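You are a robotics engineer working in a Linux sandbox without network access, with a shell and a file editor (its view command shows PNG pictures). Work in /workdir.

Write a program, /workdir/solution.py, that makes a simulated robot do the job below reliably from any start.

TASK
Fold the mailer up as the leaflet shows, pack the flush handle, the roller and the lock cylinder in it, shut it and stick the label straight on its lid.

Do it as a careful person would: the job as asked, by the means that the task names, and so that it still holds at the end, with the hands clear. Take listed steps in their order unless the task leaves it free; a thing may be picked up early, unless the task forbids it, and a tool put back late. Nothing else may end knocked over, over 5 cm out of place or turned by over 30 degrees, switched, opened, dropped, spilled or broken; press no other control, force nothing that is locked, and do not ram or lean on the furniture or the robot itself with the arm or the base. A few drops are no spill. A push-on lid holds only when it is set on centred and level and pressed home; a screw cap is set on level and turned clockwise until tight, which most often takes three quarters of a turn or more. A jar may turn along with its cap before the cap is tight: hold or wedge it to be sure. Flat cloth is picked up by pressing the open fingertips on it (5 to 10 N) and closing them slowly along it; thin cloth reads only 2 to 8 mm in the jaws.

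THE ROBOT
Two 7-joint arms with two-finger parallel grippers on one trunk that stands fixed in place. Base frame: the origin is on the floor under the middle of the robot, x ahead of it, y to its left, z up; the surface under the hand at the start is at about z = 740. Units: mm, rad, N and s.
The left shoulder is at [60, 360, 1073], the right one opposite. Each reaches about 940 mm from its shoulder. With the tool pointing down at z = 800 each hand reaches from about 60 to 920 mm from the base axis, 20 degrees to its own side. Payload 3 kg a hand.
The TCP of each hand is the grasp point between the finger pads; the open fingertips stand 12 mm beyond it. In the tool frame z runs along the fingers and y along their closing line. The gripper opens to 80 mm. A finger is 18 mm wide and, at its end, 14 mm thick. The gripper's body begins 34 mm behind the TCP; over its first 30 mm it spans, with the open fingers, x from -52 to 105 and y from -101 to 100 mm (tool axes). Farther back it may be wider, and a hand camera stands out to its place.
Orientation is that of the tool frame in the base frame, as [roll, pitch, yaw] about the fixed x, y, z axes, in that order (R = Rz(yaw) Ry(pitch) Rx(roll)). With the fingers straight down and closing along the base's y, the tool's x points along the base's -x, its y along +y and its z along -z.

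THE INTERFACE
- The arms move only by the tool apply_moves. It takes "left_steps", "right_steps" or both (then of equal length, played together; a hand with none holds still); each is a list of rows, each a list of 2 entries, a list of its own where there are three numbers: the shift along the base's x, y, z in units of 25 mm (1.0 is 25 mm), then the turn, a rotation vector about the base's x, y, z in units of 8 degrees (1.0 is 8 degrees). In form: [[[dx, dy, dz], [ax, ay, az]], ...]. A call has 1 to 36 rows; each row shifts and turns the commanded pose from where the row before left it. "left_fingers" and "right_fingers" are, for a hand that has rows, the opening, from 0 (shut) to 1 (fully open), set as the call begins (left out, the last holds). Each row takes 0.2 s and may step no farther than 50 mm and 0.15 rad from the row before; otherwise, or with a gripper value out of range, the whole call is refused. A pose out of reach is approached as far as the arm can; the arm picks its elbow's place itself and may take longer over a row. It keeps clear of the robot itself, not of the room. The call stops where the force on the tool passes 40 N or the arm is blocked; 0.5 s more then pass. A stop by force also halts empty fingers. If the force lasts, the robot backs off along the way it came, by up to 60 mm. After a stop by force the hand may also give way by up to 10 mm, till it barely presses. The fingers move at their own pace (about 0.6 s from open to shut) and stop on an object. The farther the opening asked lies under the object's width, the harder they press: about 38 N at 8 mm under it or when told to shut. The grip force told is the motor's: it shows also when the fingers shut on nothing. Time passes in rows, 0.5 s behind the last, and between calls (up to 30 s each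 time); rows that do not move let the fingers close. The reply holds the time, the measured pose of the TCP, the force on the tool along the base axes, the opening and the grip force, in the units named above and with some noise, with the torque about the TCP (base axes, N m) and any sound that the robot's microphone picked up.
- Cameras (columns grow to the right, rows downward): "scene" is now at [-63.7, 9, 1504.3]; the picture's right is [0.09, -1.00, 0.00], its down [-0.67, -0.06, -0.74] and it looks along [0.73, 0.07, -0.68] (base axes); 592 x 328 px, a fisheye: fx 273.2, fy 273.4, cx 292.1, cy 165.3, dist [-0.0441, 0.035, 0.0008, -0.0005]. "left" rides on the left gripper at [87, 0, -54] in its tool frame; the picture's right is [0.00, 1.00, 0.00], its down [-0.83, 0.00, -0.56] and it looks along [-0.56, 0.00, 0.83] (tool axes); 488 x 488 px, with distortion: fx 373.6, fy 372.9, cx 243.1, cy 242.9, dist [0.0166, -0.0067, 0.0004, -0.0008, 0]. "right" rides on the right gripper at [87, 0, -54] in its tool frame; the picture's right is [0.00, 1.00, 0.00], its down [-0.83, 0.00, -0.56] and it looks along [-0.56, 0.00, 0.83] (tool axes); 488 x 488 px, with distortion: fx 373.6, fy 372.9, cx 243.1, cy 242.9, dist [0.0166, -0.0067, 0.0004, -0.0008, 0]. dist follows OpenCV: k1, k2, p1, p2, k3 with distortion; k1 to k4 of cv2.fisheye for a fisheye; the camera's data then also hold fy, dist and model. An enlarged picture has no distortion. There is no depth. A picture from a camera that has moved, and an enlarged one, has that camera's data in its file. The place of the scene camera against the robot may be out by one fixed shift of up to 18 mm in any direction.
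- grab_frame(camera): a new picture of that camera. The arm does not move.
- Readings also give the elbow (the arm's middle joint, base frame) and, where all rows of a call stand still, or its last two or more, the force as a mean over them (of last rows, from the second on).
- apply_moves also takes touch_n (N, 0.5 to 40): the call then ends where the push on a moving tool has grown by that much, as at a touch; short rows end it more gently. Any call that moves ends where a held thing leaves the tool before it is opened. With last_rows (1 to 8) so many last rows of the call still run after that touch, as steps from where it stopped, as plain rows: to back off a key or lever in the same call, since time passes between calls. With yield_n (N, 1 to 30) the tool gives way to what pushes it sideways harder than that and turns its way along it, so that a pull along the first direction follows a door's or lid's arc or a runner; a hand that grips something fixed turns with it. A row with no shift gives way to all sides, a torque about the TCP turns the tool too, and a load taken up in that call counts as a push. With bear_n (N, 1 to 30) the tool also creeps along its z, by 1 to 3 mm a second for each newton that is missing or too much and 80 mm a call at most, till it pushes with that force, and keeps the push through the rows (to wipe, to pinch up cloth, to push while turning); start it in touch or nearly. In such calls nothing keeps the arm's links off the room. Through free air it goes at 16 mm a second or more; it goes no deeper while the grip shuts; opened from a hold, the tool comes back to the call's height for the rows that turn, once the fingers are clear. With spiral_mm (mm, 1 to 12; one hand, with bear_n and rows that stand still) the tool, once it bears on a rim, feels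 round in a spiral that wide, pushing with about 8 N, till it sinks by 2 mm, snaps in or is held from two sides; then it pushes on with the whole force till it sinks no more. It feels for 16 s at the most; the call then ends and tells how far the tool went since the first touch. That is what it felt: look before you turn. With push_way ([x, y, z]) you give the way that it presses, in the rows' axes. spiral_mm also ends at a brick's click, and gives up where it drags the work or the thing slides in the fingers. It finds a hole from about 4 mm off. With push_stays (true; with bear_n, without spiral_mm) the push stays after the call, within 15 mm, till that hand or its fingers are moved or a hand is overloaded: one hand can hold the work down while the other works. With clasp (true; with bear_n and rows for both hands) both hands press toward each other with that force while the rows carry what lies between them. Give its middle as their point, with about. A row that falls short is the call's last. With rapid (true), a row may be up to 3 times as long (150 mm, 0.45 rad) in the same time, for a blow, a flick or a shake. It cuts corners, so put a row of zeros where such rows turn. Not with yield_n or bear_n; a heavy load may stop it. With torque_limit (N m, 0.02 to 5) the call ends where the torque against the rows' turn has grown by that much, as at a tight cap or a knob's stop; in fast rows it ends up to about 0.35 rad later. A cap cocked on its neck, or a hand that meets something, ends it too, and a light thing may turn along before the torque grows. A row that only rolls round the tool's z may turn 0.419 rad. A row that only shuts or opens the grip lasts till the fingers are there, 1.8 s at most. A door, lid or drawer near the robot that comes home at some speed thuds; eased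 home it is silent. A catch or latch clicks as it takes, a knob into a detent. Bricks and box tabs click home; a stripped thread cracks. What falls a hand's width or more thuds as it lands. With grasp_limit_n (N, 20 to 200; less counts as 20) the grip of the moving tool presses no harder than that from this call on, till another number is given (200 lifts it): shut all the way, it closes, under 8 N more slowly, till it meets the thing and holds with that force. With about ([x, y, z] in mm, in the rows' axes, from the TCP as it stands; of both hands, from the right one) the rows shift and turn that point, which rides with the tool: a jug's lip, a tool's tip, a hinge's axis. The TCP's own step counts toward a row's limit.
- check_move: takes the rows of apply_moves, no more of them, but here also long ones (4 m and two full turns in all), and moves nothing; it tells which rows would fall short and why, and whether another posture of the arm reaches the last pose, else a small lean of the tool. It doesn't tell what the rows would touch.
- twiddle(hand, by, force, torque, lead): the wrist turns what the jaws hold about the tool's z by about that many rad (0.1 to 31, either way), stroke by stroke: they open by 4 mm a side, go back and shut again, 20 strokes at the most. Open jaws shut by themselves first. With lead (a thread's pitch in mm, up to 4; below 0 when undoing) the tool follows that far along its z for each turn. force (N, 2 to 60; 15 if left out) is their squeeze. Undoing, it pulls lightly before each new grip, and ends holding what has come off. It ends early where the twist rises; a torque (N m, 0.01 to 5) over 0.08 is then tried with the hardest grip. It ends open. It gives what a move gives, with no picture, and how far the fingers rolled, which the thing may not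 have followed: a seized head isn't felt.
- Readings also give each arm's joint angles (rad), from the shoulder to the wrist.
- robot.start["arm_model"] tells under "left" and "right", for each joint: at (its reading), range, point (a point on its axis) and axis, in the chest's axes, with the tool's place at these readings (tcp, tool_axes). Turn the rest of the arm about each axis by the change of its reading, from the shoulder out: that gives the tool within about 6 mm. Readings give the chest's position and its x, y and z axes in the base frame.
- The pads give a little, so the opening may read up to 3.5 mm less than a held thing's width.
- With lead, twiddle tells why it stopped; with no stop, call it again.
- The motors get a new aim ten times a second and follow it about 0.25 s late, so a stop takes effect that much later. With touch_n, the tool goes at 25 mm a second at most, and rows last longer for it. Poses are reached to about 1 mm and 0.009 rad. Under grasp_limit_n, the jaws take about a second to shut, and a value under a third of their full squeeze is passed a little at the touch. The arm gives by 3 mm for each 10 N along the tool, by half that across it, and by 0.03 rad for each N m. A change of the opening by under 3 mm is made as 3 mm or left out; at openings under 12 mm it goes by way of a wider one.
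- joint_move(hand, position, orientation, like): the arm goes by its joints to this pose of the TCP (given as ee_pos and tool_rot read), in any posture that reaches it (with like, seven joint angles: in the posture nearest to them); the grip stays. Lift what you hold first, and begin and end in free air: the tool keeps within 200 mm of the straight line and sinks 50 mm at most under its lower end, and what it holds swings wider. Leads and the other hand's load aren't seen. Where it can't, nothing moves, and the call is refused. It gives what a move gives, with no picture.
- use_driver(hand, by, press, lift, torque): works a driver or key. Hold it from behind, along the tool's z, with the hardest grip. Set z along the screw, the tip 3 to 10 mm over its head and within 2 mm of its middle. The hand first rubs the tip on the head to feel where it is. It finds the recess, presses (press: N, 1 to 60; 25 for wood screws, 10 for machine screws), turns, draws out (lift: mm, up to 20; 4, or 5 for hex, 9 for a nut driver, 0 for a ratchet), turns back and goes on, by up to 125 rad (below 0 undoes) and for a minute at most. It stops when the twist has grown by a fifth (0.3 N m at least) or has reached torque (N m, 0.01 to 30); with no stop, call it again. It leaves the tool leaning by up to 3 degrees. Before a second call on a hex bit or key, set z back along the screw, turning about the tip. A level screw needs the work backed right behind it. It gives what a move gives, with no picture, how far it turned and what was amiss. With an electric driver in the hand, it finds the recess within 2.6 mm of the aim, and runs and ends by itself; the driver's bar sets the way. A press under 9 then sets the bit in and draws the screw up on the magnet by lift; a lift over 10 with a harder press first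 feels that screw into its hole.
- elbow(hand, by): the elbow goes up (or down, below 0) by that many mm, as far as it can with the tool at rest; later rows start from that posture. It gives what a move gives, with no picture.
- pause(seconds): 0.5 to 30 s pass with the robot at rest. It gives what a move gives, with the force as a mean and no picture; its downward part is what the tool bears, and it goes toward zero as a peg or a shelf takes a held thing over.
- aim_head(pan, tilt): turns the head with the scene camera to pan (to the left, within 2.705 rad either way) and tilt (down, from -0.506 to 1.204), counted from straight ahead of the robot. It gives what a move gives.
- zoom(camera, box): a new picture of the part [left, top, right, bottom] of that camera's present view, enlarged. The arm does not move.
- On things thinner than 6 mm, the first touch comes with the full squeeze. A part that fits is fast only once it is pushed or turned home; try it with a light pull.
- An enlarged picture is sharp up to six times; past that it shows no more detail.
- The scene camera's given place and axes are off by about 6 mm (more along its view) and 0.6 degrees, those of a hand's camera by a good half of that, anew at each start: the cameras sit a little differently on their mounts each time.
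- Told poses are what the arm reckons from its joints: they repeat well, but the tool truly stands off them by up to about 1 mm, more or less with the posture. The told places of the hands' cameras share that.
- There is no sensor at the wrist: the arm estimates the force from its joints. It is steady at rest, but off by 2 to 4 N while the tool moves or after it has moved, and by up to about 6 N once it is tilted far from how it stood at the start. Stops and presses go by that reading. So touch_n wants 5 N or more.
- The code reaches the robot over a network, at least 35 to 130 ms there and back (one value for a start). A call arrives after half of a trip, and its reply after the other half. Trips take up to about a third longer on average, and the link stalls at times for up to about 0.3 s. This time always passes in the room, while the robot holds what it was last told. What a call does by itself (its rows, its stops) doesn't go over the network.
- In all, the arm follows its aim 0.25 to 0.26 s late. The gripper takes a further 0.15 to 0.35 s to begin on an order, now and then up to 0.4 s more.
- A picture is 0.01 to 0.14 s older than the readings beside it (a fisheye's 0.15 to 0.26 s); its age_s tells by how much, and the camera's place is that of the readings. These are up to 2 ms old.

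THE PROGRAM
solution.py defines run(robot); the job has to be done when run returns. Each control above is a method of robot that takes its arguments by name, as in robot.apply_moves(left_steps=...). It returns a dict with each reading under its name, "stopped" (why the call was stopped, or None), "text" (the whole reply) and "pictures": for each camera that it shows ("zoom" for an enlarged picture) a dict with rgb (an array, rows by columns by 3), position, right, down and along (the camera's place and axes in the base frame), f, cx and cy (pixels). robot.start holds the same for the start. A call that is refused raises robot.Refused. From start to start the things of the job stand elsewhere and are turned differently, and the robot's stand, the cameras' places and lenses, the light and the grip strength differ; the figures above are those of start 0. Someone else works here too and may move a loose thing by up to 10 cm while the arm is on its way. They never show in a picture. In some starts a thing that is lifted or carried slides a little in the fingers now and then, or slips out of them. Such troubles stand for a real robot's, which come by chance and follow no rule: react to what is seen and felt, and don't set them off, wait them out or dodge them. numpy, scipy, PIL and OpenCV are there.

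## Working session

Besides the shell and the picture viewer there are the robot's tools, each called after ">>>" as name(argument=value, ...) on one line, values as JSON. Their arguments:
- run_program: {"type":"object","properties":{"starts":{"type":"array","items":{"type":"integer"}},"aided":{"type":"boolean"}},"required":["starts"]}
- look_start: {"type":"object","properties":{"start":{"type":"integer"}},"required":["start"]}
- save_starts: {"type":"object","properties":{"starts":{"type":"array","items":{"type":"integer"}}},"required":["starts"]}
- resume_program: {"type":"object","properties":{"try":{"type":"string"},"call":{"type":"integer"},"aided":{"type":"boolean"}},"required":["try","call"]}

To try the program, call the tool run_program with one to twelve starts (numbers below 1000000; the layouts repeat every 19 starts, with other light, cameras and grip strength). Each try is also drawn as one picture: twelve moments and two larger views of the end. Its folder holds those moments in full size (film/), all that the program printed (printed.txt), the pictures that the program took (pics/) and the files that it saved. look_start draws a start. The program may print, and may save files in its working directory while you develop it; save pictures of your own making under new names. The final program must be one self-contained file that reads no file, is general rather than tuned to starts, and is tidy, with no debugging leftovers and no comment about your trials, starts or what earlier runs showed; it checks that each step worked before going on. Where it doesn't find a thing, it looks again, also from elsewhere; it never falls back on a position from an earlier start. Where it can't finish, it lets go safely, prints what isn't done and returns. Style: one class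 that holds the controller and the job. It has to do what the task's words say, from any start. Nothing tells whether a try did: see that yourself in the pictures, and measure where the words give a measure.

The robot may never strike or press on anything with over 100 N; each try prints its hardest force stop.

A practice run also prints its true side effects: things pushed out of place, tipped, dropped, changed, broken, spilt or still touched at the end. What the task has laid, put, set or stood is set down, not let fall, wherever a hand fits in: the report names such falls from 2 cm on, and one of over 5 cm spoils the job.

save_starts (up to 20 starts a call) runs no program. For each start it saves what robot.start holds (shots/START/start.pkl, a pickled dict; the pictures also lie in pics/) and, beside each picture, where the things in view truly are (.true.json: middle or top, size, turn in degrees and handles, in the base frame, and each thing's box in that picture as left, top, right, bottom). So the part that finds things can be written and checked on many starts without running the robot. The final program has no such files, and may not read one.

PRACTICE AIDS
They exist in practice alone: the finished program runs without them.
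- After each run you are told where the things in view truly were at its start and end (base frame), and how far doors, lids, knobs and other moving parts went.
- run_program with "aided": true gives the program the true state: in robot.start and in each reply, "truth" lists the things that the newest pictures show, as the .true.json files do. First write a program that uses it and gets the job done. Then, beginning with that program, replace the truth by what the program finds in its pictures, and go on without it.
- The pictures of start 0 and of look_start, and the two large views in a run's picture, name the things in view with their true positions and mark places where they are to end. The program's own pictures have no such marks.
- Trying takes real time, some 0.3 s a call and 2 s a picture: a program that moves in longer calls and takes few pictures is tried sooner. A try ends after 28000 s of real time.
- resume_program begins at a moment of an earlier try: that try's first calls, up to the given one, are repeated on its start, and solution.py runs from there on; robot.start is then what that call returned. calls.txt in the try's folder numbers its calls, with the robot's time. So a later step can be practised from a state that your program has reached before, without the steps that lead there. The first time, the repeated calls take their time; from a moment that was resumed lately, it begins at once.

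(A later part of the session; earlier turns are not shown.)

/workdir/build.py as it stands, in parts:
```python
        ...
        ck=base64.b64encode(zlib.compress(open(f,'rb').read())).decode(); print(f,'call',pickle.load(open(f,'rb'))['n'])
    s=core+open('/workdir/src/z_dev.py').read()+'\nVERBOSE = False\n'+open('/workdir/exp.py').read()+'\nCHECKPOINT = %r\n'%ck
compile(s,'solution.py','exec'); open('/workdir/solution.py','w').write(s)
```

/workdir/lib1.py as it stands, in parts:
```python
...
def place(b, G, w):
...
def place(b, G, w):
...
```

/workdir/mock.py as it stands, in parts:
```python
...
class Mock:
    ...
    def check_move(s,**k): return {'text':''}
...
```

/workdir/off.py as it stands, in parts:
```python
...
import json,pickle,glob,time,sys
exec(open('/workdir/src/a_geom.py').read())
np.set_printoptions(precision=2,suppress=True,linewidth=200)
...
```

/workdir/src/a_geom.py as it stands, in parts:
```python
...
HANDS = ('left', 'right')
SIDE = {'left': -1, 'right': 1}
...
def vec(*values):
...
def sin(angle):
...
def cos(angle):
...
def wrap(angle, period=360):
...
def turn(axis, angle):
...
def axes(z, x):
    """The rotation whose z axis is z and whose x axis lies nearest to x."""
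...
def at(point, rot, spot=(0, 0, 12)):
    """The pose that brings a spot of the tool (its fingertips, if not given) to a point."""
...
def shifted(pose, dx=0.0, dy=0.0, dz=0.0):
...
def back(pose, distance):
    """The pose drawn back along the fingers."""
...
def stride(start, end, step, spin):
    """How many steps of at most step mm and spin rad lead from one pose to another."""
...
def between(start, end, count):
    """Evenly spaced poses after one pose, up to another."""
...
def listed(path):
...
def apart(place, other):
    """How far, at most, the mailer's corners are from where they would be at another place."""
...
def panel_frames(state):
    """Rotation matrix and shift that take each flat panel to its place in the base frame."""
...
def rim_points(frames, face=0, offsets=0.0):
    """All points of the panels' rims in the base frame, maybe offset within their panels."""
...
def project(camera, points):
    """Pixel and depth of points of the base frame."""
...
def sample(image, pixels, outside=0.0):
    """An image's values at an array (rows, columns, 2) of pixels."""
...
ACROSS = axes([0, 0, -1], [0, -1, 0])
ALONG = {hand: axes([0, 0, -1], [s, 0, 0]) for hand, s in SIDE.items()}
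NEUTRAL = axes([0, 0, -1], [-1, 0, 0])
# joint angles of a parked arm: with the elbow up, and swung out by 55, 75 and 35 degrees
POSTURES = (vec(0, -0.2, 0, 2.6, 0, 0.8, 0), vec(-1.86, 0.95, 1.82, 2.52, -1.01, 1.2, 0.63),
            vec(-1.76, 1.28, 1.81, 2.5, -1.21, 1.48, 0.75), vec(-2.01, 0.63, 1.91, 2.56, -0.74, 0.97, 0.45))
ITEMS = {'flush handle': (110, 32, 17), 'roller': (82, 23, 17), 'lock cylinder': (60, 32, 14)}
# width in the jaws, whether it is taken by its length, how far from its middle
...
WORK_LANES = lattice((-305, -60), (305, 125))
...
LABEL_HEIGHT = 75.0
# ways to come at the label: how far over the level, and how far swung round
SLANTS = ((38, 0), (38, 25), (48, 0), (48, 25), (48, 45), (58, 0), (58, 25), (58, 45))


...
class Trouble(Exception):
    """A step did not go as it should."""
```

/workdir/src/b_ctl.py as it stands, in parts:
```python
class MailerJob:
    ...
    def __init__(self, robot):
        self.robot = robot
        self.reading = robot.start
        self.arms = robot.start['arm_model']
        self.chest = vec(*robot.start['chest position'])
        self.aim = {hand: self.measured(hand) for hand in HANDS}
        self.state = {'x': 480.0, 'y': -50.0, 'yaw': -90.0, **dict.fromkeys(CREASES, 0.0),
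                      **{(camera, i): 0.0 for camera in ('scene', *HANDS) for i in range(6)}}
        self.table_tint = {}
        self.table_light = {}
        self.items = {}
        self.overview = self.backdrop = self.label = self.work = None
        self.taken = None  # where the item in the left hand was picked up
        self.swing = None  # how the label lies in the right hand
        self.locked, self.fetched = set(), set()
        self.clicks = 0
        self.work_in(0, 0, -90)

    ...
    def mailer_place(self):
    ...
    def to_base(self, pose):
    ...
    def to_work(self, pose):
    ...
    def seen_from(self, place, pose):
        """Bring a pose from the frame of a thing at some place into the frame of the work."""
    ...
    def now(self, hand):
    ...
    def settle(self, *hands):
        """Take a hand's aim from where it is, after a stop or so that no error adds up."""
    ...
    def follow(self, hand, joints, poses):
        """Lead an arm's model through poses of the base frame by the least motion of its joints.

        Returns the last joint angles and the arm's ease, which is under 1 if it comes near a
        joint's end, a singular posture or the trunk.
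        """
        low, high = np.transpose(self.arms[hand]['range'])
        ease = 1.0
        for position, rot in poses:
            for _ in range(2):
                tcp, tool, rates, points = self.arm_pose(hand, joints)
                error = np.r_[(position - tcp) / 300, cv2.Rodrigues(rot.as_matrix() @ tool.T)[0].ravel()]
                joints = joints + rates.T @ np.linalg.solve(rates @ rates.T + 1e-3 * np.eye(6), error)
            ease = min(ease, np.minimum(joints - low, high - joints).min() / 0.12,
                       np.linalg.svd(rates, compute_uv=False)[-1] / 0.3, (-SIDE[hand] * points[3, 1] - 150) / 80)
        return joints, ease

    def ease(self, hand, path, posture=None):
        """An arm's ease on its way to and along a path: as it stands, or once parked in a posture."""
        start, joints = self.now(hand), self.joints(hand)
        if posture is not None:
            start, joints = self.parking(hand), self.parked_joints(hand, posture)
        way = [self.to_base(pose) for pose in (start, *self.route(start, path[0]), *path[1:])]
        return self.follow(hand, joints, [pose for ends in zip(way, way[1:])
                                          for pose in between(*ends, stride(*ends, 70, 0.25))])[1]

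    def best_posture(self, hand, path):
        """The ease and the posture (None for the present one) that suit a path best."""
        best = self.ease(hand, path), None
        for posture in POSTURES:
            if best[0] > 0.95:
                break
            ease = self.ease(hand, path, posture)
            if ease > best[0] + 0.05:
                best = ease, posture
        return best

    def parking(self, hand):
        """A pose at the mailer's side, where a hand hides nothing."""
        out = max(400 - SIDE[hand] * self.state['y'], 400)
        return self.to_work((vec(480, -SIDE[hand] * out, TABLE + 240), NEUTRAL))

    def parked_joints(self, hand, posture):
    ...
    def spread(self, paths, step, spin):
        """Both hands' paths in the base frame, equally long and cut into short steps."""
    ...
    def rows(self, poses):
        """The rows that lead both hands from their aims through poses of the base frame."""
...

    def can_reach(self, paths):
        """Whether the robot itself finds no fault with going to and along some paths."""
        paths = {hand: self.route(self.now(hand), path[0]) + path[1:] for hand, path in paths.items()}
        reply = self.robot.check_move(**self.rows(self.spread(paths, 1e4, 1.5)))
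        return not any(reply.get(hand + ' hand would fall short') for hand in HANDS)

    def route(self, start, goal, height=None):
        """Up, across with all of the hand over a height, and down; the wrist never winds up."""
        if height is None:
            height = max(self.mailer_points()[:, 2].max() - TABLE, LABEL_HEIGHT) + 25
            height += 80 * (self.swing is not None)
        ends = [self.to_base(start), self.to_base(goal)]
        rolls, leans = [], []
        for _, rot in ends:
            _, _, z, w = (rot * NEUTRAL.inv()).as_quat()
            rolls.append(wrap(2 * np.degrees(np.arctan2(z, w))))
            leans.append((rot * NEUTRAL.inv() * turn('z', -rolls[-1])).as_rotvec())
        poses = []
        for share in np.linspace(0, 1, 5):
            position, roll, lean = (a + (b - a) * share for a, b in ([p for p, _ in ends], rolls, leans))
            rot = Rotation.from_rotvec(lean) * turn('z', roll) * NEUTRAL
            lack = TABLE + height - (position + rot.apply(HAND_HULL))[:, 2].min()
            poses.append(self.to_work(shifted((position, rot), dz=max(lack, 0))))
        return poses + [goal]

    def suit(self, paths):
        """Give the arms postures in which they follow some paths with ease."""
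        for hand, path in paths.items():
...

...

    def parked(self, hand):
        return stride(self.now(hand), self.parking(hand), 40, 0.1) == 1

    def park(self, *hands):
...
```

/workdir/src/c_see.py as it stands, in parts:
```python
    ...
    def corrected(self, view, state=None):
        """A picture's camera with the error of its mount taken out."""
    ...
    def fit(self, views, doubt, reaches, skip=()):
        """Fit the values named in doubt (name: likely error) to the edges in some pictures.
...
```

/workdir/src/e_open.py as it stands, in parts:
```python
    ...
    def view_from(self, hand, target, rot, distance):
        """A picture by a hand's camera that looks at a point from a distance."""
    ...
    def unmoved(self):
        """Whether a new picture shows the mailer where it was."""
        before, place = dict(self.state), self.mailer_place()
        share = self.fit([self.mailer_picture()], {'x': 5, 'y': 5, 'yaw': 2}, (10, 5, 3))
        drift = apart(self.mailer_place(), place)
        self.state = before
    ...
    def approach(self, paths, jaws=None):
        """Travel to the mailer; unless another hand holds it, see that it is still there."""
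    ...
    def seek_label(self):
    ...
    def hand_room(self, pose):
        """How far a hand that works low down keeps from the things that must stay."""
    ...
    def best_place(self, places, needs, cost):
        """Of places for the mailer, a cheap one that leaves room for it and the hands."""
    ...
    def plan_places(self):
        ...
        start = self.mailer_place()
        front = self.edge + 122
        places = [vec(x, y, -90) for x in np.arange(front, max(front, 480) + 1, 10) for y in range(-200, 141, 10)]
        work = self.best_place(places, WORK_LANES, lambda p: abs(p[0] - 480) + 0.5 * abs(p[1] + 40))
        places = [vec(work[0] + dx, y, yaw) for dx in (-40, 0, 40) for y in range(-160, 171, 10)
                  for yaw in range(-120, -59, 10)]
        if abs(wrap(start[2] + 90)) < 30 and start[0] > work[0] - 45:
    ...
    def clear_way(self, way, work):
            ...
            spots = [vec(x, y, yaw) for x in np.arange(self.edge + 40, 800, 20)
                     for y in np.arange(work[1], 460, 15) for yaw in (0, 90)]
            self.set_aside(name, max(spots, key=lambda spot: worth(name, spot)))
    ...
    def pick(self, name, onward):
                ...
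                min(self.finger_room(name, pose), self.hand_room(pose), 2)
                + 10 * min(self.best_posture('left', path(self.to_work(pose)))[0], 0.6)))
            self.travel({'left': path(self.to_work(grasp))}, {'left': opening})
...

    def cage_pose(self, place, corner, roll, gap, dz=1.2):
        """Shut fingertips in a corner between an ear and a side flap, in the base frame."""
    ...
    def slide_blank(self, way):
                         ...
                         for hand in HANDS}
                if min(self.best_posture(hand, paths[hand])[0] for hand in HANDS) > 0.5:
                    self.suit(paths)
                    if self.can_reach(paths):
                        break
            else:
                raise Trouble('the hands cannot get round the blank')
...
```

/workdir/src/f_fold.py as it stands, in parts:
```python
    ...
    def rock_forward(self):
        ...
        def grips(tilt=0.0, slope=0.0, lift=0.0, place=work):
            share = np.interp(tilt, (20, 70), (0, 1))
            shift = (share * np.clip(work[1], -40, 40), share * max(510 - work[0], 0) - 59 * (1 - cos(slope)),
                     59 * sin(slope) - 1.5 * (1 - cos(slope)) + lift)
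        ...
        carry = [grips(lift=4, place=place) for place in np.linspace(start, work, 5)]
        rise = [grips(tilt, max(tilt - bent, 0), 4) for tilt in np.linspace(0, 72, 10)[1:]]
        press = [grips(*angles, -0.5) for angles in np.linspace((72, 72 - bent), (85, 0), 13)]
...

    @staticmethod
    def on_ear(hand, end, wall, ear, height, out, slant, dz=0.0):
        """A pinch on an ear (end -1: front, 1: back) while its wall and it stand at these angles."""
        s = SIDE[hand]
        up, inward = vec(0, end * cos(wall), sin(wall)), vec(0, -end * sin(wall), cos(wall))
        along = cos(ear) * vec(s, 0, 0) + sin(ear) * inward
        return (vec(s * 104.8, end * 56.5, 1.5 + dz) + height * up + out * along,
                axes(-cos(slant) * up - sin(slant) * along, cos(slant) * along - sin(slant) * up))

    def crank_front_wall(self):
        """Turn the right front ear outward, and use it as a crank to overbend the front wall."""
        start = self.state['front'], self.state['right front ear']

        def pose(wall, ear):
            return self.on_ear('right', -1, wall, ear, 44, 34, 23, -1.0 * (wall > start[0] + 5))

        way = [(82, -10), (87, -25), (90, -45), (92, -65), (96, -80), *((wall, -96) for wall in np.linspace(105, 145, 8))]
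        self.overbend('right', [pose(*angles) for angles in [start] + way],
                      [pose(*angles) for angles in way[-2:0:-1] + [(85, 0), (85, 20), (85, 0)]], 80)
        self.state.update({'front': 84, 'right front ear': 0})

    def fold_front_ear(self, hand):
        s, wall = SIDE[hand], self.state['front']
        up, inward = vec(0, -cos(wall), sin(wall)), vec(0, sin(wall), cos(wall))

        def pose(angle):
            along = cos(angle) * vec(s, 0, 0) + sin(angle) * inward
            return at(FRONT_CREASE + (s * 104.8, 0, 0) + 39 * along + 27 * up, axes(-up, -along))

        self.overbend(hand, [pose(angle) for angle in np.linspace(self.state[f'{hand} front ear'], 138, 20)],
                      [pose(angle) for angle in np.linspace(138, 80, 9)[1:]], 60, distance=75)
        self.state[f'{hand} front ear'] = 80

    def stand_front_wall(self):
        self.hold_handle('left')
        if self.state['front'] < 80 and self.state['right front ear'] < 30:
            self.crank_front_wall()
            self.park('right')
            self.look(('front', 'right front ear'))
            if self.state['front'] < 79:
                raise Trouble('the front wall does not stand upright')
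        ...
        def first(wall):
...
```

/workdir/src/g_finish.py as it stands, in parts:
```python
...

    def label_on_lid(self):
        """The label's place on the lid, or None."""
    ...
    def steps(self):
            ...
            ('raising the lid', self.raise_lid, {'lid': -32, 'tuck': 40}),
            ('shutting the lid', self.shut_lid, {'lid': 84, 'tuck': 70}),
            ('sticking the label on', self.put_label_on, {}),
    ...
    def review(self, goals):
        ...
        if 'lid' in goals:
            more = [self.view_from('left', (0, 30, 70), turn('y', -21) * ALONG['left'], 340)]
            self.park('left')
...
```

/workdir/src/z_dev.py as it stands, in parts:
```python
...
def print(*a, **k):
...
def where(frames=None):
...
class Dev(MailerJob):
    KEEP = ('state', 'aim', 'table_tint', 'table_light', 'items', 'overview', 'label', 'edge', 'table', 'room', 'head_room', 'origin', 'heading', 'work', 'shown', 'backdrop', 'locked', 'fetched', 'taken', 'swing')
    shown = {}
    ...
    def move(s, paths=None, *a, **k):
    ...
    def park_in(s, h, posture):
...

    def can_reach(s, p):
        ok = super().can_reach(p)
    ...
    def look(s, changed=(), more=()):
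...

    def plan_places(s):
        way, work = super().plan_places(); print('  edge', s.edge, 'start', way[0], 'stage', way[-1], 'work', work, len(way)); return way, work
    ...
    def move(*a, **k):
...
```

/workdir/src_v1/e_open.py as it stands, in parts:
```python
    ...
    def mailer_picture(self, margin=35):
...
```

```bash
cd /workdir && python3 - <<'E'
def sub(f,a,b,n=1):
    s=open(f).read(); assert s.count(a)>=1,(f,a); open(f,'w').write(s.replace(a,b,n))
sub('src/a_geom.py',"""# joint angles of a parked arm: with the elbow up, and swung out by 55, 75 and 35 degrees
POSTURES = (vec(0, -0.2, 0, 2.6, 0, 0.8, 0), vec(-1.86, 0.95, 1.82, 2.52, -1.01, 1.2, 0.63),
            vec(-1.76, 1.28, 1.81, 2.5, -1.21, 1.48, 0.75), vec(-2.01, 0.63, 1.91, 2.56, -0.74, 0.97, 0.45))
""","""# joint angles of a parked arm: with the elbow up, out by 55, 75 and 35 degrees, in by 15 and 25
POSTURES = (vec(0, -0.2, 0, 2.6, 0, 0.8, 0), vec(-1.86, 0.95, 1.82, 2.52, -1.01, 1.2, 0.63),
            vec(-1.76, 1.28, 1.81, 2.5, -1.21, 1.48, 0.75), vec(-2.01, 0.63, 1.91, 2.56, -0.74, 0.97, 0.45),
            vec(2.24, 0.35, -2.33, 2.59, 0.34, 0.83, -0.35), vec(1.99, 0.48, -2.08, 2.57, 0.54, 0.89, -0.5))
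""")
sub('src/a_geom.py',"""# ways to come at the label: how far over the level, and how far swung round
SLANTS = ((38, 0), (38, 25), (48, 0), (48, 25), (48, 45), (58, 0), (58, 25), (58, 45))
""","""# ways to hold the label: how far the hand is swung round to the right, and its camera's side
HOLDS = ((0, 1), (20, 1), (0, -1), (25, -1), (45, -1))
""")
sub('src/b_ctl.py',"(-SIDE[hand] * points[3, 1] - 150) / 80)","(-SIDE[hand] * points[3, 1] - 40) / 120)")
s=open('src/b_ctl.py').read()
a=s.index("    def best_posture("); b=s.index("    def parking(")
s=s[:a]+'''    def postures(self, hand, path):
        """Pairs of ease and posture (None for the present one) for a path, the best first."""
        ranks = [(self.ease(hand, path) + 0.05, None)]
        ranks += [(self.ease(hand, path, posture), posture) for posture in POSTURES]
        return sorted(ranks, key=lambda rank: -rank[0])

    def best_ease(self, hand, path, enough=0.6):
        best = -np.inf
        for posture in (None, *POSTURES):
            if best < enough:
                best = max(best, self.ease(hand, path, posture))
        return min(best, enough)

'''+s[b:]
a=s.index("    def can_reach("); b=s.index("    def route(")
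s=s[:a]+'''    def can_reach(self, paths):
        """Whether the robot itself finds no fault with going to and along some paths."""
        paths = {hand: self.route(self.now(hand), path[0]) + path[:0:-(len(path) // 16 + 1)][::-1]
                 for hand, path in paths.items()}
        reply = self.robot.check_move(**self.rows(self.spread(paths, 1e4, 1.5)))
        return not any(reply.get(hand + ' hand would fall short') for hand in HANDS)

'''+s[b:]
a=s.index("    def suit("); b=s.index("    def parked(")
s=s[:a]+'''    def suit(self, hand, path):
        """Give an arm a posture in which it follows a path with ease; returns whether it can."""
        if self.ease(hand, path) > 0.95 and self.can_reach({hand: path}):
            return True
        first, *others = [posture for _, posture in self.postures(hand, path)]
        for posture in (first, *others[:2], first):
            if posture is not None:
                self.park(hand)
                self.park_in(hand, posture)
            if self.can_reach({hand: path}):
                return True
        return False

    def travel(self, paths, jaws=None):
        """Take hands through free air to the first poses of their paths."""
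        for hand, path in paths.items():
            self.suit(hand, listed(path))
        self.move({hand: self.route(self.now(hand), listed(path)[0]) for hand, path in paths.items()}, jaws)
        self.settle(*paths)

'''+s[b:]
s=s.replace("self.swing = None  # how the label lies in the right hand","self.hold = None  # how the label lies in the right hand").replace("self.swing","self.hold")
open('src/b_ctl.py','w').write(s)
sub('src/e_open.py',"+ 10 * min(self.best_posture('left', path(self.to_work(pose)))[0], 0.6)))","+ 10 * self.best_ease('left', path(self.to_work(pose)))))")
sub('src/e_open.py',"""                if min(self.best_posture(hand, paths[hand])[0] for hand in HANDS) > 0.5:
                    self.suit(paths)
                    if self.can_reach(paths):
                        break
""","""                if (all(self.best_ease(*pair) > 0.5 for pair in paths.items())
                        and all(self.suit(*pair) for pair in paths.items()) and self.can_reach(paths)):
                    break
""")
sub('src/e_open.py',"for yaw in (0, 90)]","for yaw in range(0, 180, 30)]")
sub('src/f_fold.py',"axes(-up, -along))","axes(-up, along))")
s=open('src/g_finish.py').read()
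a=s.index("    @staticmethod\n    def slanted("); b=s.index("    def label_on_lid(")
s=s[:a]+'''    @staticmethod
    def slanted(rise, hold):
        """A hand that comes at the label from the front, by so many degrees over the level."""
        swing, side = hold
        toward, right = vec(0, -cos(rise), sin(rise)), vec(1, 0, 0)
        return axes(-cos(swing) * toward - sin(swing) * right, side * (cos(swing) * right - sin(swing) * toward))

    def laying(self, hold, height, opening=0):
        """The pose that has the lower fingertip at a height over the lid as the label is laid."""
        rot = self.slanted(52, hold)
        return at((14, -35.8 + 0.33 * height, 60.5 + height), rot, (0, opening / 2 * np.sign(-rot.apply([0, 1, 0])[2]), 12))

    def peel_label(self):
        """Pinch the end of the label that sticks out of the feeder, and peel it up."""
        def path(rise, hold):
            grip = at((0, -22.5 - 11 * cos(rise), LABEL_HEIGHT + 11 * sin(rise)), self.slanted(rise, hold))
            peel = [shifted(grip, 0, dy, dz) for dy, dz in ((1, 12), (6, 30), (18, 55), (30, 90), (30, 140))]
            return [self.seen_from(self.label, pose) for pose in (back(grip, 50), grip, *peel)]

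        self.seek_label()
        later = {hold: self.best_ease('right', [self.laying(hold, 110), shifted(self.laying(hold, 18), dy=-40)])
                 for hold in HOLDS}
        ways = sorted(itertools.product((38, 48, 58), HOLDS),
                      key=lambda way: way[0] / 200 - min(self.best_ease('right', path(*way)), later[way[1]]))
        for rise, hold in ways[:5]:
            if self.suit('right', path(rise, hold)):
                break
        else:
            raise Trouble('the label is out of reach')
        ready, grip, *peel = path(rise, hold)
        self.travel({'right': [ready, grip, *peel]}, {'right': 46})
        self.move({'right': grip}, step=10, wait=1)
        self.move(jaws={'right': 0}, wait=4)
        self.hold = hold
        self.move({'right': peel}, step=6)

    def lay_label(self):
        """Set the label's far edge on the lid, and roll the rest down after it."""
        pose = partial(self.laying, self.hold)
        self.travel({'right': [pose(110), shifted(pose(18), dy=-40)]})
        self.move({'right': pose(75)}, step=10, wait=5)
        self.hold = None
        for height in (62, 45, 30, 18):
            self.move({'right': pose(height)}, step=5, wait=1, loose=True)
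        self.move({'right': pose(18, 16)}, {'right': 16}, wait=3, loose=True)
        self.move({'right': shifted(self.now('right'), dy=-14)}, step=3, loose=True)
        self.move({'right': shifted(self.now('right'), dy=-25)}, step=5, loose=True)
        self.move({'right': shifted(self.now('right'), dz=50)})

'''+s[b:]
s=s.replace("self.swing","self.hold")
open('src/g_finish.py','w').write(s)
sub('src/z_dev.py',"'swing')","'hold')")
sub('src/z_dev.py',"    def plan_places(s):","    def lay_label(s): print('  hold', s.hold); super().lay_label()\n\n    def plan_places(s):")
sub('src/z_dev.py',"    def can_reach(s, p):","""    def suit(s, h, path):
        r = super().suit(h, path); e = s.ease(h, path)
        if e < 0.7 or not r: print('  [%d] suit %s %.2f' % (s.robot.n, h, e), r, s.to_base(path[0])[0].round(), where())
        return r

    def can_reach(s, p):""")
E
echo > exp.py; python3 build.py; export OMP_NUM_THREADS=1 OPENBLAS_NUM_THREADS=1; time (seq 0 18 | xargs -P2 -I{} sh -c 'python3 mock.py {} 2>&1 | tail -3 | sed "s/^/{}: /"'); for k in $(seq 0 18); do echo "== $k $(grep edge /tmp/mock/$k/log.txt | head -1) $(grep '  hold' /tmp/mock/$k/log.txt) $(tail -1 /tmp/mock/$k/log.txt)"; grep " suit " /tmp/mock/$k/log.txt | sed 's/:[0-9]*//g; s/travel < //; s/approach < //; s/pinch < //' | awk '$4<0.55' | cut -c1-110; done
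```

```text
0: Trouble in making room: the hands cannot get round the blank
0: Trouble in making room: the hands cannot get round the blank
0: Not done: making room, creasing the right inner wall, creasing the left inner wall, creasing the front wall, f
1: Trouble in shutting the lid: not folded far enough: lid
1: Trouble in shutting the lid: not folded far enough: lid
1: Not done: shutting the lid, sticking the label on, pressing the label down
3: Trouble in making room: the hands cannot get round the blank
3: Trouble in making room: the hands cannot get round the blank
3: Not done: making room, creasing the right inner wall, creasing the left inner wall, creasing the front wall, f
2: Trouble in shutting the lid: not folded far enough: lid
2: Trouble in shutting the lid: not folded far enough: lid
2: Not done: shutting the lid, sticking the label on, pressing the label down
5: Trouble in shutting the lid: not folded far enough: lid
5: Trouble in shutting the lid: not folded far enough: lid
5: Not done: shutting the lid, sticking the label on, pressing the label down
7: Trouble in making room: the hands cannot get round the blank
7: Trouble in making room: the hands cannot get round the blank
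7: Not done: making room, creasing the right inner wall, creasing the left inner wall, creasing the front wall, f
6: Trouble in shutting the lid: not folded far enough: lid
6: Trouble in shutting the lid: not folded far enough: lid
6: Not done: shutting the lid, sticking the label on, pressing the label down
9: Trouble in shutting the lid: not folded far enough: lid
9: Trouble in shutting the lid: not folded far enough: lid
9: Not done: shutting the lid, sticking the label on, pressing the label down
11: Trouble in making room: the hands cannot get round the blank
11: Trouble in making room: the hands cannot get round the blank
11: Not done: making room, creasing the right inner wall, creasing the left inner wall, creasing the front wall, f
10: Trouble in shutting the lid: not folded far enough: lid
10: Trouble in shutting the lid: not folded far enough: lid
10: Not done: shutting the lid, sticking the label on, pressing the label down
13: Trouble in shutting the lid: not folded far enough: lid
13: Trouble in shutting the lid: not folded far enough: lid
13: Not done: shutting the lid, sticking the label on, pressing the label down
12: Trouble in shutting the lid: not folded far enough: lid
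12: Trouble in shutting the lid: not folded far enough: lid
12: Not done: shutting the lid, sticking the label on, pressing the label down
14: Trouble in shutting the lid: not folded far enough: lid
14: Trouble in shutting the lid: not folded far enough: lid
14: Not done: shutting the lid, sticking the label on, pressing the label down
15: Trouble in shutting the lid: not folded far enough: lid
15: Trouble in shutting the lid: not folded far enough: lid
15: Not done: shutting the lid, sticking the label on, pressing the label down
16: Trouble in shutting the lid: not folded far enough: lid
16: Trouble in shutting the lid: not folded far enough: lid
16: Not done: shutting the lid, sticking the label on, pressing the label down
18: Trouble in shutting the lid: not folded far enough: lid
18: Trouble in shutting the lid: not folded far enough: lid
18: Not done: shutting the lid, sticking the label on, pressing the label down
== 0   edge 224.0 start [ 425.7  -70.9 -112. ] stage [416.  40. -90.] work [416. -20. -90.] 14  end @99 t=99
  [42] suit left 0.50 True [402. 247. 857.] suit < pick < set_aside
  [58] suit left 0.50 True [304. 231. 857.] suit < pick < set_aside
== 1   edge 232.0 start [395.9 -66.2 -52. ] stage [384.  30. -90.] work [424.  30. -90.] 9  end @523 t=1019
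  [43] suit left -0.43 True [266. 225. 857.] suit < pick < set_aside
  [60] suit left 0.50 True [344. 117. 812.] suit < <genexpr> < slide_blank < make_room
  [64] suit left 0.50 True [344. 117. 812.] suit < slide_blank
  [182] suit right 0.28 True [ 337. -138.  846.] suit < pinch
  [361] suit left -0.28 True [302. 284. 857.] suit < pick < pack
  [407] suit left 0.50 True [512. 301. 857.] suit < pick < pack
== 2   edge 360.0 start [ 442.2 -182.   -80. ] stage [482. -40. -90.] work [482. -40. -90.] 9  end @532 t=1026
  [54] suit left 0.48 True [395. 199. 857.] suit < pick < set_aside
  [255] suit left 0.45 True [598.  62. 831.] suit < pinch
  [392] suit left 0.43 True [400. 261. 857.] suit < pick < pack
== 3   edge 284.0 start [476.4 -71.9 133. ] stage [476. -10. 300.] work [476. -10. -90.] 43  end @115 t=123
  [76] suit right 0.52 True [292. -98. 812.] suit < <genexpr> < slide_blank < make_room
  [79] suit right 0.52 True [292. -98. 812.] suit < slide_blank
== 4   edge 220.0 start [ 329.9 -131.1  -94. ] stage [372. -40. -90.] work [412. -10. -90.] 7   hold (0, 1) end @514 t=988
  [56] suit left 0.50 True [312. 188. 857.] suit < pick < set_aside
  [194] suit right 0.43 True [ 324. -178.  846.] suit < pinch
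  [399] suit left 0.34 True [260. 171. 857.] suit < pick < pack
  [421] suit left 0.38 True [500. 276. 857.] suit < pick < pack
== 5   edge 232.0 start [ 345.  -52. -109.] stage [424.  30. -90.] work [424.   0. -90.] 8  end @535 t=1027
  [191] suit right 0.44 True [ 338. -167.  846.] suit < pinch
  [397] suit left 0.42 True [472. 361. 857.] suit < pick < pack
== 6   edge 284.0 start [ 402. -124.  -78.] stage [ 436.  -60. -100.] work [476. -40. -90.] 6  end @535 t=1029
== 7   edge 368.0 start [569.4 109.1 162. ] stage [490.  70. 270.] work [490.  70. -90.] 23  end @112 t=106
== 8   edge 272.0 start [ 392.8 -132.  -101. ] stage [464. -50. -90.] work [464. -40. -90.] 7   hold (0, 1) end @507 t=966
== 9   edge 228.0 start [ 395.  -151.1  -76.9] stage [ 380. -110. -100.] work [420. -50. -90.] 6  end @536 t=1036
  [91] suit right 0.44 True [ 335. -367.  764.] suit < raise_flap
  [196] suit right 0.22 True [ 334. -218.  846.] suit < pinch
  [419] suit left 0.44 True [528. 206. 857.] suit < pick < pack
== 10   edge 316.0 start [ 530.6 -124.   -85.9] stage [ 530.6 -124.   -85.9] work [478. -40. -90.] 1  end @500 t=983
  [42] suit left 0.54 True [375. 150. 857.] suit < pick < set_aside
== 11   edge 220.0 start [307.  -61.  -87.9] stage [412. -50. -90.] work [412. -40. -90.] 7  end @97 t=89
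== 12   edge 244.0 start [455.4  38.1 170. ] stage [396.   0. 260.] work [436.   0. -90.] 19  end @556 t=1069
  [54] suit left 0.50 True [430. 284. 857.] suit < pick < set_aside
  [209] suit right 0.44 True [ 351. -166.  846.] suit < pinch
  [391] suit left 0.23 True [524. 295. 857.] suit < pick < pack
  [437] suit left 0.50 True [424. 345. 857.] suit < pick < pack
== 13   edge 292.0 start [ 434.    32.2 -126. ] stage [474.  30. -90.] work [474. -30. -90.] 9  end @502 t=974
  [164] suit right 0.54 True [ 389. -195.  846.] suit < pinch
== 14   edge 244.0 start [ 373.9 -122.   -94. ] stage [ 396.  -40. -100.] work [436. -40. -90.] 6  end @537 t=1039
  [419] suit left 0.54 True [544. 275. 857.] suit < pick < pack
== 15   edge 396.0 start [ 535.7 -100.9 -111. ] stage [518.  10. -90.] work [518. -10. -90.] 8  end @540 t=1020
  [192] suit right 0.53 True [ 432. -177.  846.] suit < pinch
  [244] suit left 0.14 True [650.  95. 828.] suit < pinch
  [256] suit left -12.53 True [633.  94. 831.] suit < pinch
  [449] suit right 0.25 True [715. -77. 905.] suit < raise_lid
  [465] suit right -12.13 True [648. -36. 972.] suit < shut_lid
== 16   edge 232.0 start [ 335.1 -154.  -103. ] stage [384. -50. -90.] work [424. -40. -90.] 8  end @531 t=1027
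  [56] suit left 0.25 True [294. 172. 857.] suit < pick < set_aside
  [194] suit right 0.45 True [ 337. -208.  846.] suit < pinch
  [412] suit left 0.53 True [512. 276. 857.] suit < pick < pack
== 17   edge 240.0 start [ 391.6 -113.1  -82. ] stage [392. -20. -90.] work [432. -20. -90.] 6   hold (0, 1) end @515 t=997
  [43] suit left 0.33 True [356. 237. 857.] suit < pick < set_aside
  [198] suit right 0.49 True [ 344. -188.  846.] suit < pinch
  [379] suit left 0.27 True [520. 276. 857.] suit < pick < pack
  [402] suit left 0.42 True [600. 281. 857.] suit < pick < pack
  [424] suit left 0.54 True [420. 326. 857.] suit < pick < pack
== 18   edge 340.0 start [515.7 -83.1 -70.9] stage [472. -40. -90.] work [472. -40. -90.] 5  end @529 t=1008
real	4m21.874s
user	8m13.036s
sys	0m3.463s
```

```bash
cd /workdir && grep -A14 "^19 " /tmp/mock/1/log.txt | cut -c1-150; grep -B3 -A6 "12.53\|12.13" /tmp/mock/15/log.txt | cut -c1-150; for k in 0 3 7 11; do grep -v "ease\|EASE" /tmp/mock/$k/log.txt | head -16 | cut -c1-140; done
```

```text
19 shutting the lid @447 t=858 cpu=26
  [448] posture right 2 off 0.00
  [464] look 0.91 [417.9  25.2 -90.3] lid=84 tuck=90
Trouble in shutting the lid: not folded far enough: lid
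  [470] look 0.93 [418.   25.  -90.3] 
  [483] look 0.91 [418.   24.8 -90.4] 
Trouble in shutting the lid: not folded far enough: lid
  [489] look 0.92 [418.1  24.6 -90.5] 
  [502] look 0.91 [418.2  24.4 -90.6] 
Trouble in shutting the lid: not folded far enough: lid
  [508] look 0.92 [418.3  24.2 -90.6] 
  [521] look 0.92 [418.3  24.  -90.7] 
Trouble in shutting the lid: not folded far enough: lid
Not done: shutting the lid, sticking the label on, pressing the label down
end @523 t=1019
   EASE left 0.39 [-0.2  1.3  0.9  1.1 -0.5  1.7  0.6] pinch:1328 < overbend:1338 < raise_back_wall:1518 < fold_right_side:1588
  [254] look 0.98 [514.7 -12.7 -90.2] back=26
  [255] posture left 2 off 0.00
  [256] suit left -12.53 True [633.  94. 831.] suit:1973 < travel:527 < approach:1027 < pinch:1327
   EASE left 0.31 [ 0.1  1.5  1.1  0.5 -0.6  2.2  0.6] travel:528 < approach:1027 < pinch:1327 < raise_back_wall:1524
  [257] ease left 0.32 [ 0.1  1.5  1.1  0.5 -0.6  2.2  0.6] travel:528 < approach:1027 < pinch:1327 < raise_back_wall:1524
   EASE left 0.04 [-0.2  1.5  1.1  1.  -0.6  1.9  0.7] pinch:1328 < raise_back_wall:1524 < fold_right_side:1588
  [275] heard: click roll_side:1573 < fold_right_side:1594
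  [276] heard: click roll_side:1573 < fold_right_side:1594
  [282] look 0.92 [514.2 -13.  -90.2] front=90 back=90 Lbe=81 Rfe=90 Router=90 Rtop=90 Rinner=90
--
  [463] look 0.89 [510.9 -15.5 -90.4] lid=-15 tuck=61
19 shutting the lid @463 t=856 cpu=22
  [464] posture right 2 off 0.00
  [465] suit right -12.13 True [648. -36. 972.] suit:1973 < travel:527 < approach:1027 < shut_lid:1734
   EASE right 0.04 [ 0.2  1.4  1.2  0.3 -0.8  2.2 -0.9] travel:528 < approach:1027 < shut_lid:1734
  [466] ease right 0.14 [ 0.2  1.4  1.2  0.3 -0.8  2.2 -0.9] travel:528 < approach:1027 < shut_lid:1734
   EASE right -2.08 [ 0.5  1.5  1.2 -0.1 -0.9  2.3 -1.1] shut_lid:1735
  [468] ease right -2.08 [ 0.5  1.5  1.2 -0.1 -0.9  2.3 -1.1] shut_lid:1735
   EASE right -12.22 [ 1.4  2.2  1.  -1.4 -0.9  1.7 -1.2] shut_lid:1737
   EASE right -12.19 [ 1.4  2.2  1.  -1.4 -0.9  1.7 -1.2] shut_lid:1737
00 finding the blank @0 t=0 cpu=1
  [20] look 0.98 [ 425.7  -70.9 -112. ] 
01 making room @20 t=25 cpu=2
  [21] label 75.0 [ 359.4 -405.6  263.6] None mine 15.7
  edge 224.0 start [ 425.7  -70.9 -112. ] stage [416.  40. -90.] work [416. -20. -90.] 14
  [25] aside flush handle [551.3 186.9  -4.1] [604. 250. 150.]
  [39] aside lock cylinder [401.7 246.8  94.8] [504. 340.  30.]
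  [41] posture left 0 off 0.00
  [42] suit left 0.50 True [402. 247. 857.] suit:1973 < travel:527 < pick:1220 < set_aside:1255
  [55] aside roller [304.4 231.   59.3] [644. 325.   0.]
  [57] posture left 2 off 0.00
  [58] suit left 0.50 True [304. 231. 857.] suit:1973 < travel:527 < pick:1220 < set_aside:1255
  [73] look 0.98 [ 425.5  -70.8 -112.1] 
  [73] raised at slide_blank:1309 < make_room:1081
Trouble in making room: the hands cannot get round the blank
  [75] look 0.98 [ 425.3  -70.7 -112.1] 
00 finding the blank @0 t=0 cpu=0
  [20] look 0.98 [476.4 -71.9 133. ] 
01 making room @20 t=25 cpu=2
  [21] label 75.0 [ 354.9 -405.4  273.5] None mine 140.5
  edge 284.0 start [476.4 -71.9 133. ] stage [476. -10. 300.] work [476. -10. -90.] 43
  [25] aside flush handle [442.  302.5  35.1] [644. 305.  90.]
  [26] suit left 0.70 True [458. 314. 857.] suit:1973 < travel:527 < pick:1220 < set_aside:1255
  [40] aside roller [335.4 264.   96. ] [424. 320.  60.]
  [42] posture left 3 off 0.00
  [43] suit left 0.57 True [335. 264. 857.] suit:1973 < travel:527 < pick:1220 < set_aside:1255
  [58] look 0.97 [476.7 -71.9 133. ] 
  [73] look 1.00 [ 465.5  -19.4 -177.8] 
  [75] posture right 4 off 0.00
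  [76] suit right 0.52 True [292. -98. 812.] suit:1973 < <genexpr>:1306 < slide_blank:1306 < make_room:1081
  [79] suit right 0.52 True [292. -98. 812.] suit:1973 < travel:527 < approach:1027 < slide_blank:1310
  [89] look 0.97 [ 430.5  -43.  -114.1] 
00 finding the blank @0 t=0 cpu=0
  [20] look 0.98 [569.4 109.1 162. ] 
01 making room @20 t=25 cpu=2
  [21] label 75.0 [ 602.  -316.4  262.8] None mine 100.9
  edge 368.0 start [569.4 109.1 162. ] stage [490.  70. 270.] work [490.  70. -90.] 23
  [25] aside flush handle [750.6 290.9  10.8] [708. 325. 150.]
  [39] aside lock cylinder [567.9 283.2 121.6] [588. 370.  90.]
  [53] aside roller [483.4 331.9  67.3] [408. 385.  60.]
  [55] posture left 1 off 0.00
  [71] look 0.98 [569.8 109.2 162. ] 
  [73] suit right 0.69 True [708. -17. 812.] suit:1973 < <genexpr>:1306 < slide_blank:1306 < make_room:1081
  [76] suit right 0.69 True [708. -17. 812.] suit:1973 < travel:527 < approach:1027 < slide_blank:1310
  [86] look 0.99 [ 551.3  110.9 -178.4] 
  [86] raised at slide_blank:1309 < make_room:1081
Trouble in making room: the hands cannot get round the blank
  [88] look 0.99 [ 551.6  110.8 -178.3] 
00 finding the blank @0 t=0 cpu=0
  [20] look 0.98 [307.  -61.  -87.9] 
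01 making room @20 t=25 cpu=2
  [21] label 75.0 [ 414.4 -527.7  288.9] None mine 16.8
  edge 220.0 start [307.  -61.  -87.9] stage [412. -50. -90.] work [412. -40. -90.] 7
  [25] aside flush handle [573.5  84.8 134.1] [640. 200. 150.]
  [39] aside lock cylinder [469.  155.4 107.8] [500. 260.   0.]
  [53] aside roller [378.3 182.2  87.3] [280. 215.   0.]
  [55] posture left 1 off 0.00
  [71] look 0.98 [306.9 -61.  -87.9] 
  [71] raised at slide_blank:1309 < make_room:1081
Trouble in making room: the hands cannot get round the blank
  [73] look 0.98 [306.9 -61.  -87.8] 
  [74] label 75.0 [ 414.4 -527.7  288.9] None mine 16.7
  edge 220.0 start [306.9 -61.  -87.8] stage [412. -50. -90.] work [412. -40. -90.] 7
  [79] look 0.97 [306.7 -61.  -87.8] 
```

```bash
cd /workdir && python3 - <<'E'
def sub(f,a,b,n=1):
    s=open(f).read(); assert s.count(a)>=1,(f,a); open(f,'w').write(s.replace(a,b,n))
def cut(f,a,b,new):
    s=open(f).read(); i=s.index(a); k=s.index(b,i) if b else len(s); open(f,'w').write(s[:i]+new+s[k:])
cut('src/b_ctl.py',"    def ease(self","    def postures(",'''    def eases(self, hand, path, posture=None):
        """An arm's least ease up to each pose of a path: as it stands, or once parked in a posture."""
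        last, joints = self.now(hand), self.joints(hand)
        if posture is not None:
            last, joints = self.parking(hand), self.parked_joints(hand, posture)
        eases = []
        for pose in self.route(last, path[0]) + path[1:]:
            joints, ease = self.follow(hand, joints, map(self.to_base, between(last, pose, stride(last, pose, 70, 0.25))))
            last, eases = pose, eases + [ease]
        return np.minimum.accumulate(eases)[-len(path):]

    def ease(self, hand, path, posture=None):
        return self.eases(hand, path, posture)[-1]

''')
cut('src/e_open.py',"    def cage_pose(",None,'''    def cage_pose(self, place, corner, roll, gap=0.0, dz=1.2):
        """Shut fingertips in a corner between an ear and a side flap of the blank at a place."""
        half = (14, 9) if roll % 180 == 0 else (9, 14)
        point = (corner[0] * (156 + half[0] + gap), corner[1] * (57.5 + half[1] + gap), dz)
        return self.seen_from(place, at(point, turn('z', roll) * ACROSS))

    def cages(self, way):
        """Ways to hold the blank by two opposite corners and how far each takes it, the best first."""
        options = []
        for corner in itertools.product((-1, 1), repeat=2):
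            line = np.degrees(np.arctan2(70 * corner[1], 168 * corner[0]))
            places = list(itertools.takewhile(lambda place: abs(wrap(place[2] + line - 90)) < 73, way))
            grips, eases = {}, {}
            for hand, own in zip(HANDS, (corner, (-corner[0], -corner[1]))):
                eases[hand] = np.zeros((4, len(places)))
                grips[hand] = [(own, roll) for roll in (0, 90, 180, 270)]
                for row, grip in zip(eases[hand], grips[hand]):
                    path = list(itertools.takewhile(lambda pose: self.hand_room(self.to_base(pose)) > 4,
                                                    (self.cage_pose(place, *grip) for place in places)))
                    if len(path) > 1:
                        row[:len(path)] = np.max([self.eases(hand, path, posture) for posture in POSTURES[:4]], 0)
            for last in range(1, len(places)):
                ease = min(*(eases[hand][:, last].max() for hand in HANDS), 0.85)
                if ease > 0.25 and (last % 3 == 0 or last == len(places) - 1):
                    options.append((last / (len(way) - 1) + 0.3 * (last == len(way) - 1) + 2 * ease, last,
                                    {hand: grips[hand][eases[hand][:, last].argmax()] for hand in HANDS}))
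        return [option[1:] for option in sorted(options, key=lambda option: -option[0])]

    def slide_blank(self, way):
        """Slide the flat blank along its way, caught between the fingertips of both hands."""
        def poses(places, gap, dz=1.2):
            return {hand: [self.cage_pose(place, *grips[hand], gap, dz) for place in places] for hand in HANDS}

        self.park(*HANDS)
        self.look()
        while len(way) > 1:
            if apart(self.mailer_place(), way[0]) > 25:
                raise Trouble('the blank is off its way')
            way = [self.mailer_place(), *way[1:]]
            for last, grips in self.cages(way)[:8]:
                paths = {hand: poses(way[:1], 6, 60)[hand] + poses(way[:last + 1], 0)[hand] for hand in HANDS}
                if all(self.suit(*pair) for pair in paths.items()) and self.can_reach(paths):
                    break
            else:
                raise Trouble('the hands cannot get round the blank')
            self.approach(paths, dict.fromkeys(HANDS, 0))
            self.move(poses([self.mailer_place()], 6, 10), step=20)
            self.move(poses([self.mailer_place()], 6), step=4)
            self.move(poses([self.mailer_place()], 2), step=4)
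            self.move(poses(way[1:last + 1], 2), step=10, spin=0.06, wait=1)
            way = way[last:]
            self.move(poses(way[:1], 7), step=4)
            self.move(poses(way[:1], 7, 60), step=20)
            self.state.update(x=way[0][0], y=way[0][1], yaw=wrap(way[0][2]))
            self.park(*HANDS)
            self.look()
''')
sub('src/e_open.py',"""        front = self.edge + 122
        places = [vec(x, y, -90) for x in np.arange(front, max(front, 480) + 1, 10) for y in range(-200, 141, 10)]
        work = self.best_place(places, WORK_LANES, lambda p: abs(p[0] - 480) + 0.5 * abs(p[1] + 40))
        places = [vec(work[0] + dx, y, yaw) for dx in (-40, 0, 40) for y in range(-160, 171, 10)
""","""        front = self.edge + 84
        places = [vec(x, y, -90) for x in np.arange(front, max(front, 475) + 1, 10) for y in range(-200, 141, 10)]
        work = self.best_place(places, WORK_LANES, lambda p: abs(p[0] - 470) + 0.5 * abs(p[1] + 30))
        places = [vec(max(work[0] + dx, front), y, yaw) for dx in (-40, 0, 40) for y in range(-160, 171, 10)
""")
sub('src/f_fold.py',"share * max(510 - work[0], 0) - 59","share * (max(510, self.edge + 122) - work[0]) - 59")
sub('src/f_fold.py',"rise = [grips(tilt, max(tilt - bent, 0), 4) for","rise = [grips(tilt, max(tilt - bent, 0), 7) for")
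sub('src/g_finish.py',"more = [self.view_from('left', (0, 30, 70), turn('y', -21) * ALONG['left'], 340)]","lean = np.interp(self.state['lid'], (40, 80), (21, 36))\n            more = [self.view_from('left', (0, 30, 70), turn('y', -lean) * ALONG['left'], 340)]")
sub('src/g_finish.py',"{'lid': 84, 'tuck': 70}","{'lid': 82}")
sub('src/e_open.py',"""        share = self.fit([self.mailer_picture()], {'x': 5, 'y': 5, 'yaw': 2}, (10, 5, 3))
""","""        view = self.mailer_picture()
        pixels = project(self.corrected(view), rim_points(panel_frames(self.state)))[0]
        if sample(np.uint8(view['hidden']), pixels[None]).mean() > 0.8:
            return True
        share = self.fit([view], {'x': 5, 'y': 5, 'yaw': 2}, (10, 5, 3))
""")
sub('src/e_open.py','"""Whether a new picture shows the mailer where it was."""','"""Whether the mailer is where it was, as far as a new picture shows it."""')
sub('src/z_dev.py',"    def plan_places(s):","    def cages(s, way):\n        r = super().cages(way); print('  cages', len(way), r[:2]); return r\n\n    def plan_places(s):")
E
echo "LAST=2" > exp.py; python3 build.py; export OMP_NUM_THREADS=1 OPENBLAS_NUM_THREADS=1; cat > ms.sh <<'E'
export OMP_NUM_THREADS=1 OPENBLAS_NUM_THREADS=1
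echo $@ | tr ' ' '\n' | xargs -P2 -I{} sh -c 'python3 mock.py {} 2>&1 | tail -1 | sed "s/^/{}: /"'
for k in $@; do echo "== $k $(grep edge /tmp/mock/$k/log.txt | head -1) $(grep '  hold' /tmp/mock/$k/log.txt) $(tail -1 /tmp/mock/$k/log.txt)"; grep cages /tmp/mock/$k/log.txt | head -4 | cut -c1-80;  grep " suit " /tmp/mock/$k/log.txt | sed 's/:[0-9]*//g; s/travel < //; s/approach < //; s/pinch < //' | awk '$4<0.45' | cut -c1-110; done
E
time sh ms.sh 0 3 7 11 12 1
```

```text
== 0   edge 224.0 start [ 425.7  -70.9 -112. ] stage [418.  40. -90.] work [418. -20. -90.] 14  end @89 t=119
  cages 14 [(13, {'left': ((-1, 1), 0), 'right': ((1, -1), 90)}), (12, {'left': 
== 3   edge 284.0 start [476.4 -71.9 133. ] stage [468. -10. 290.] work [468. -10. -90.] 40  end @138 t=199
  cages 40 [(13, {'left': ((1, -1), 0), 'right': ((-1, 1), 90)}), (12, {'left': 
  cages 27 [(12, {'left': ((-1, -1), 0), 'right': ((1, 1), 90)}), (9, {'left': (
  cages 15 [(6, {'left': ((-1, 1), 0), 'right': ((1, -1), 180)}), (3, {'left': (
  cages 9 [(8, {'left': ((-1, -1), 180), 'right': ((1, 1), 0)}), (6, {'left': ((
== 7   edge 368.0 start [569.4 109.1 162. ] stage [472.  70. 270.] work [472.  70. -90.] 23  end @120 t=160
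  cages 23 [(3, {'left': ((1, -1), 0), 'right': ((-1, 1), 270)}), (4, {'left': (
  cages 20 [(19, {'left': ((-1, -1), 0), 'right': ((1, 1), 90)}), (18, {'left': 
== 11   edge 220.0 start [307.  -61.  -87.9] stage [414. -50. -90.] work [414. -30. -90.] 8  end @104 t=143
  cages 8 [(7, {'left': ((-1, -1), 180), 'right': ((1, 1), 0)}), (6, {'left': ((
== 12   edge 244.0 start [455.4  38.1 170. ] stage [428.  -0. 250.] work [428.   0. -90.] 19  end @119 t=154
  cages 19 [(3, {'left': ((1, -1), 0), 'right': ((-1, 1), 90)})]
  cages 16 [(15, {'left': ((-1, -1), 0), 'right': ((1, 1), 90)}), (12, {'left': 
== 1   edge 232.0 start [395.9 -66.2 -52. ] stage [386.  30. -90.] work [426.  30. -90.] 9  end @93 t=133
  cages 9 [(8, {'left': ((-1, -1), 180), 'right': ((1, 1), 0)}), (6, {'left': ((
  [43] suit left -0.43 True [266. 225. 857.] suit < pick < set_aside
real	0m21.955s
user	0m41.588s
sys	0m0.587s
```

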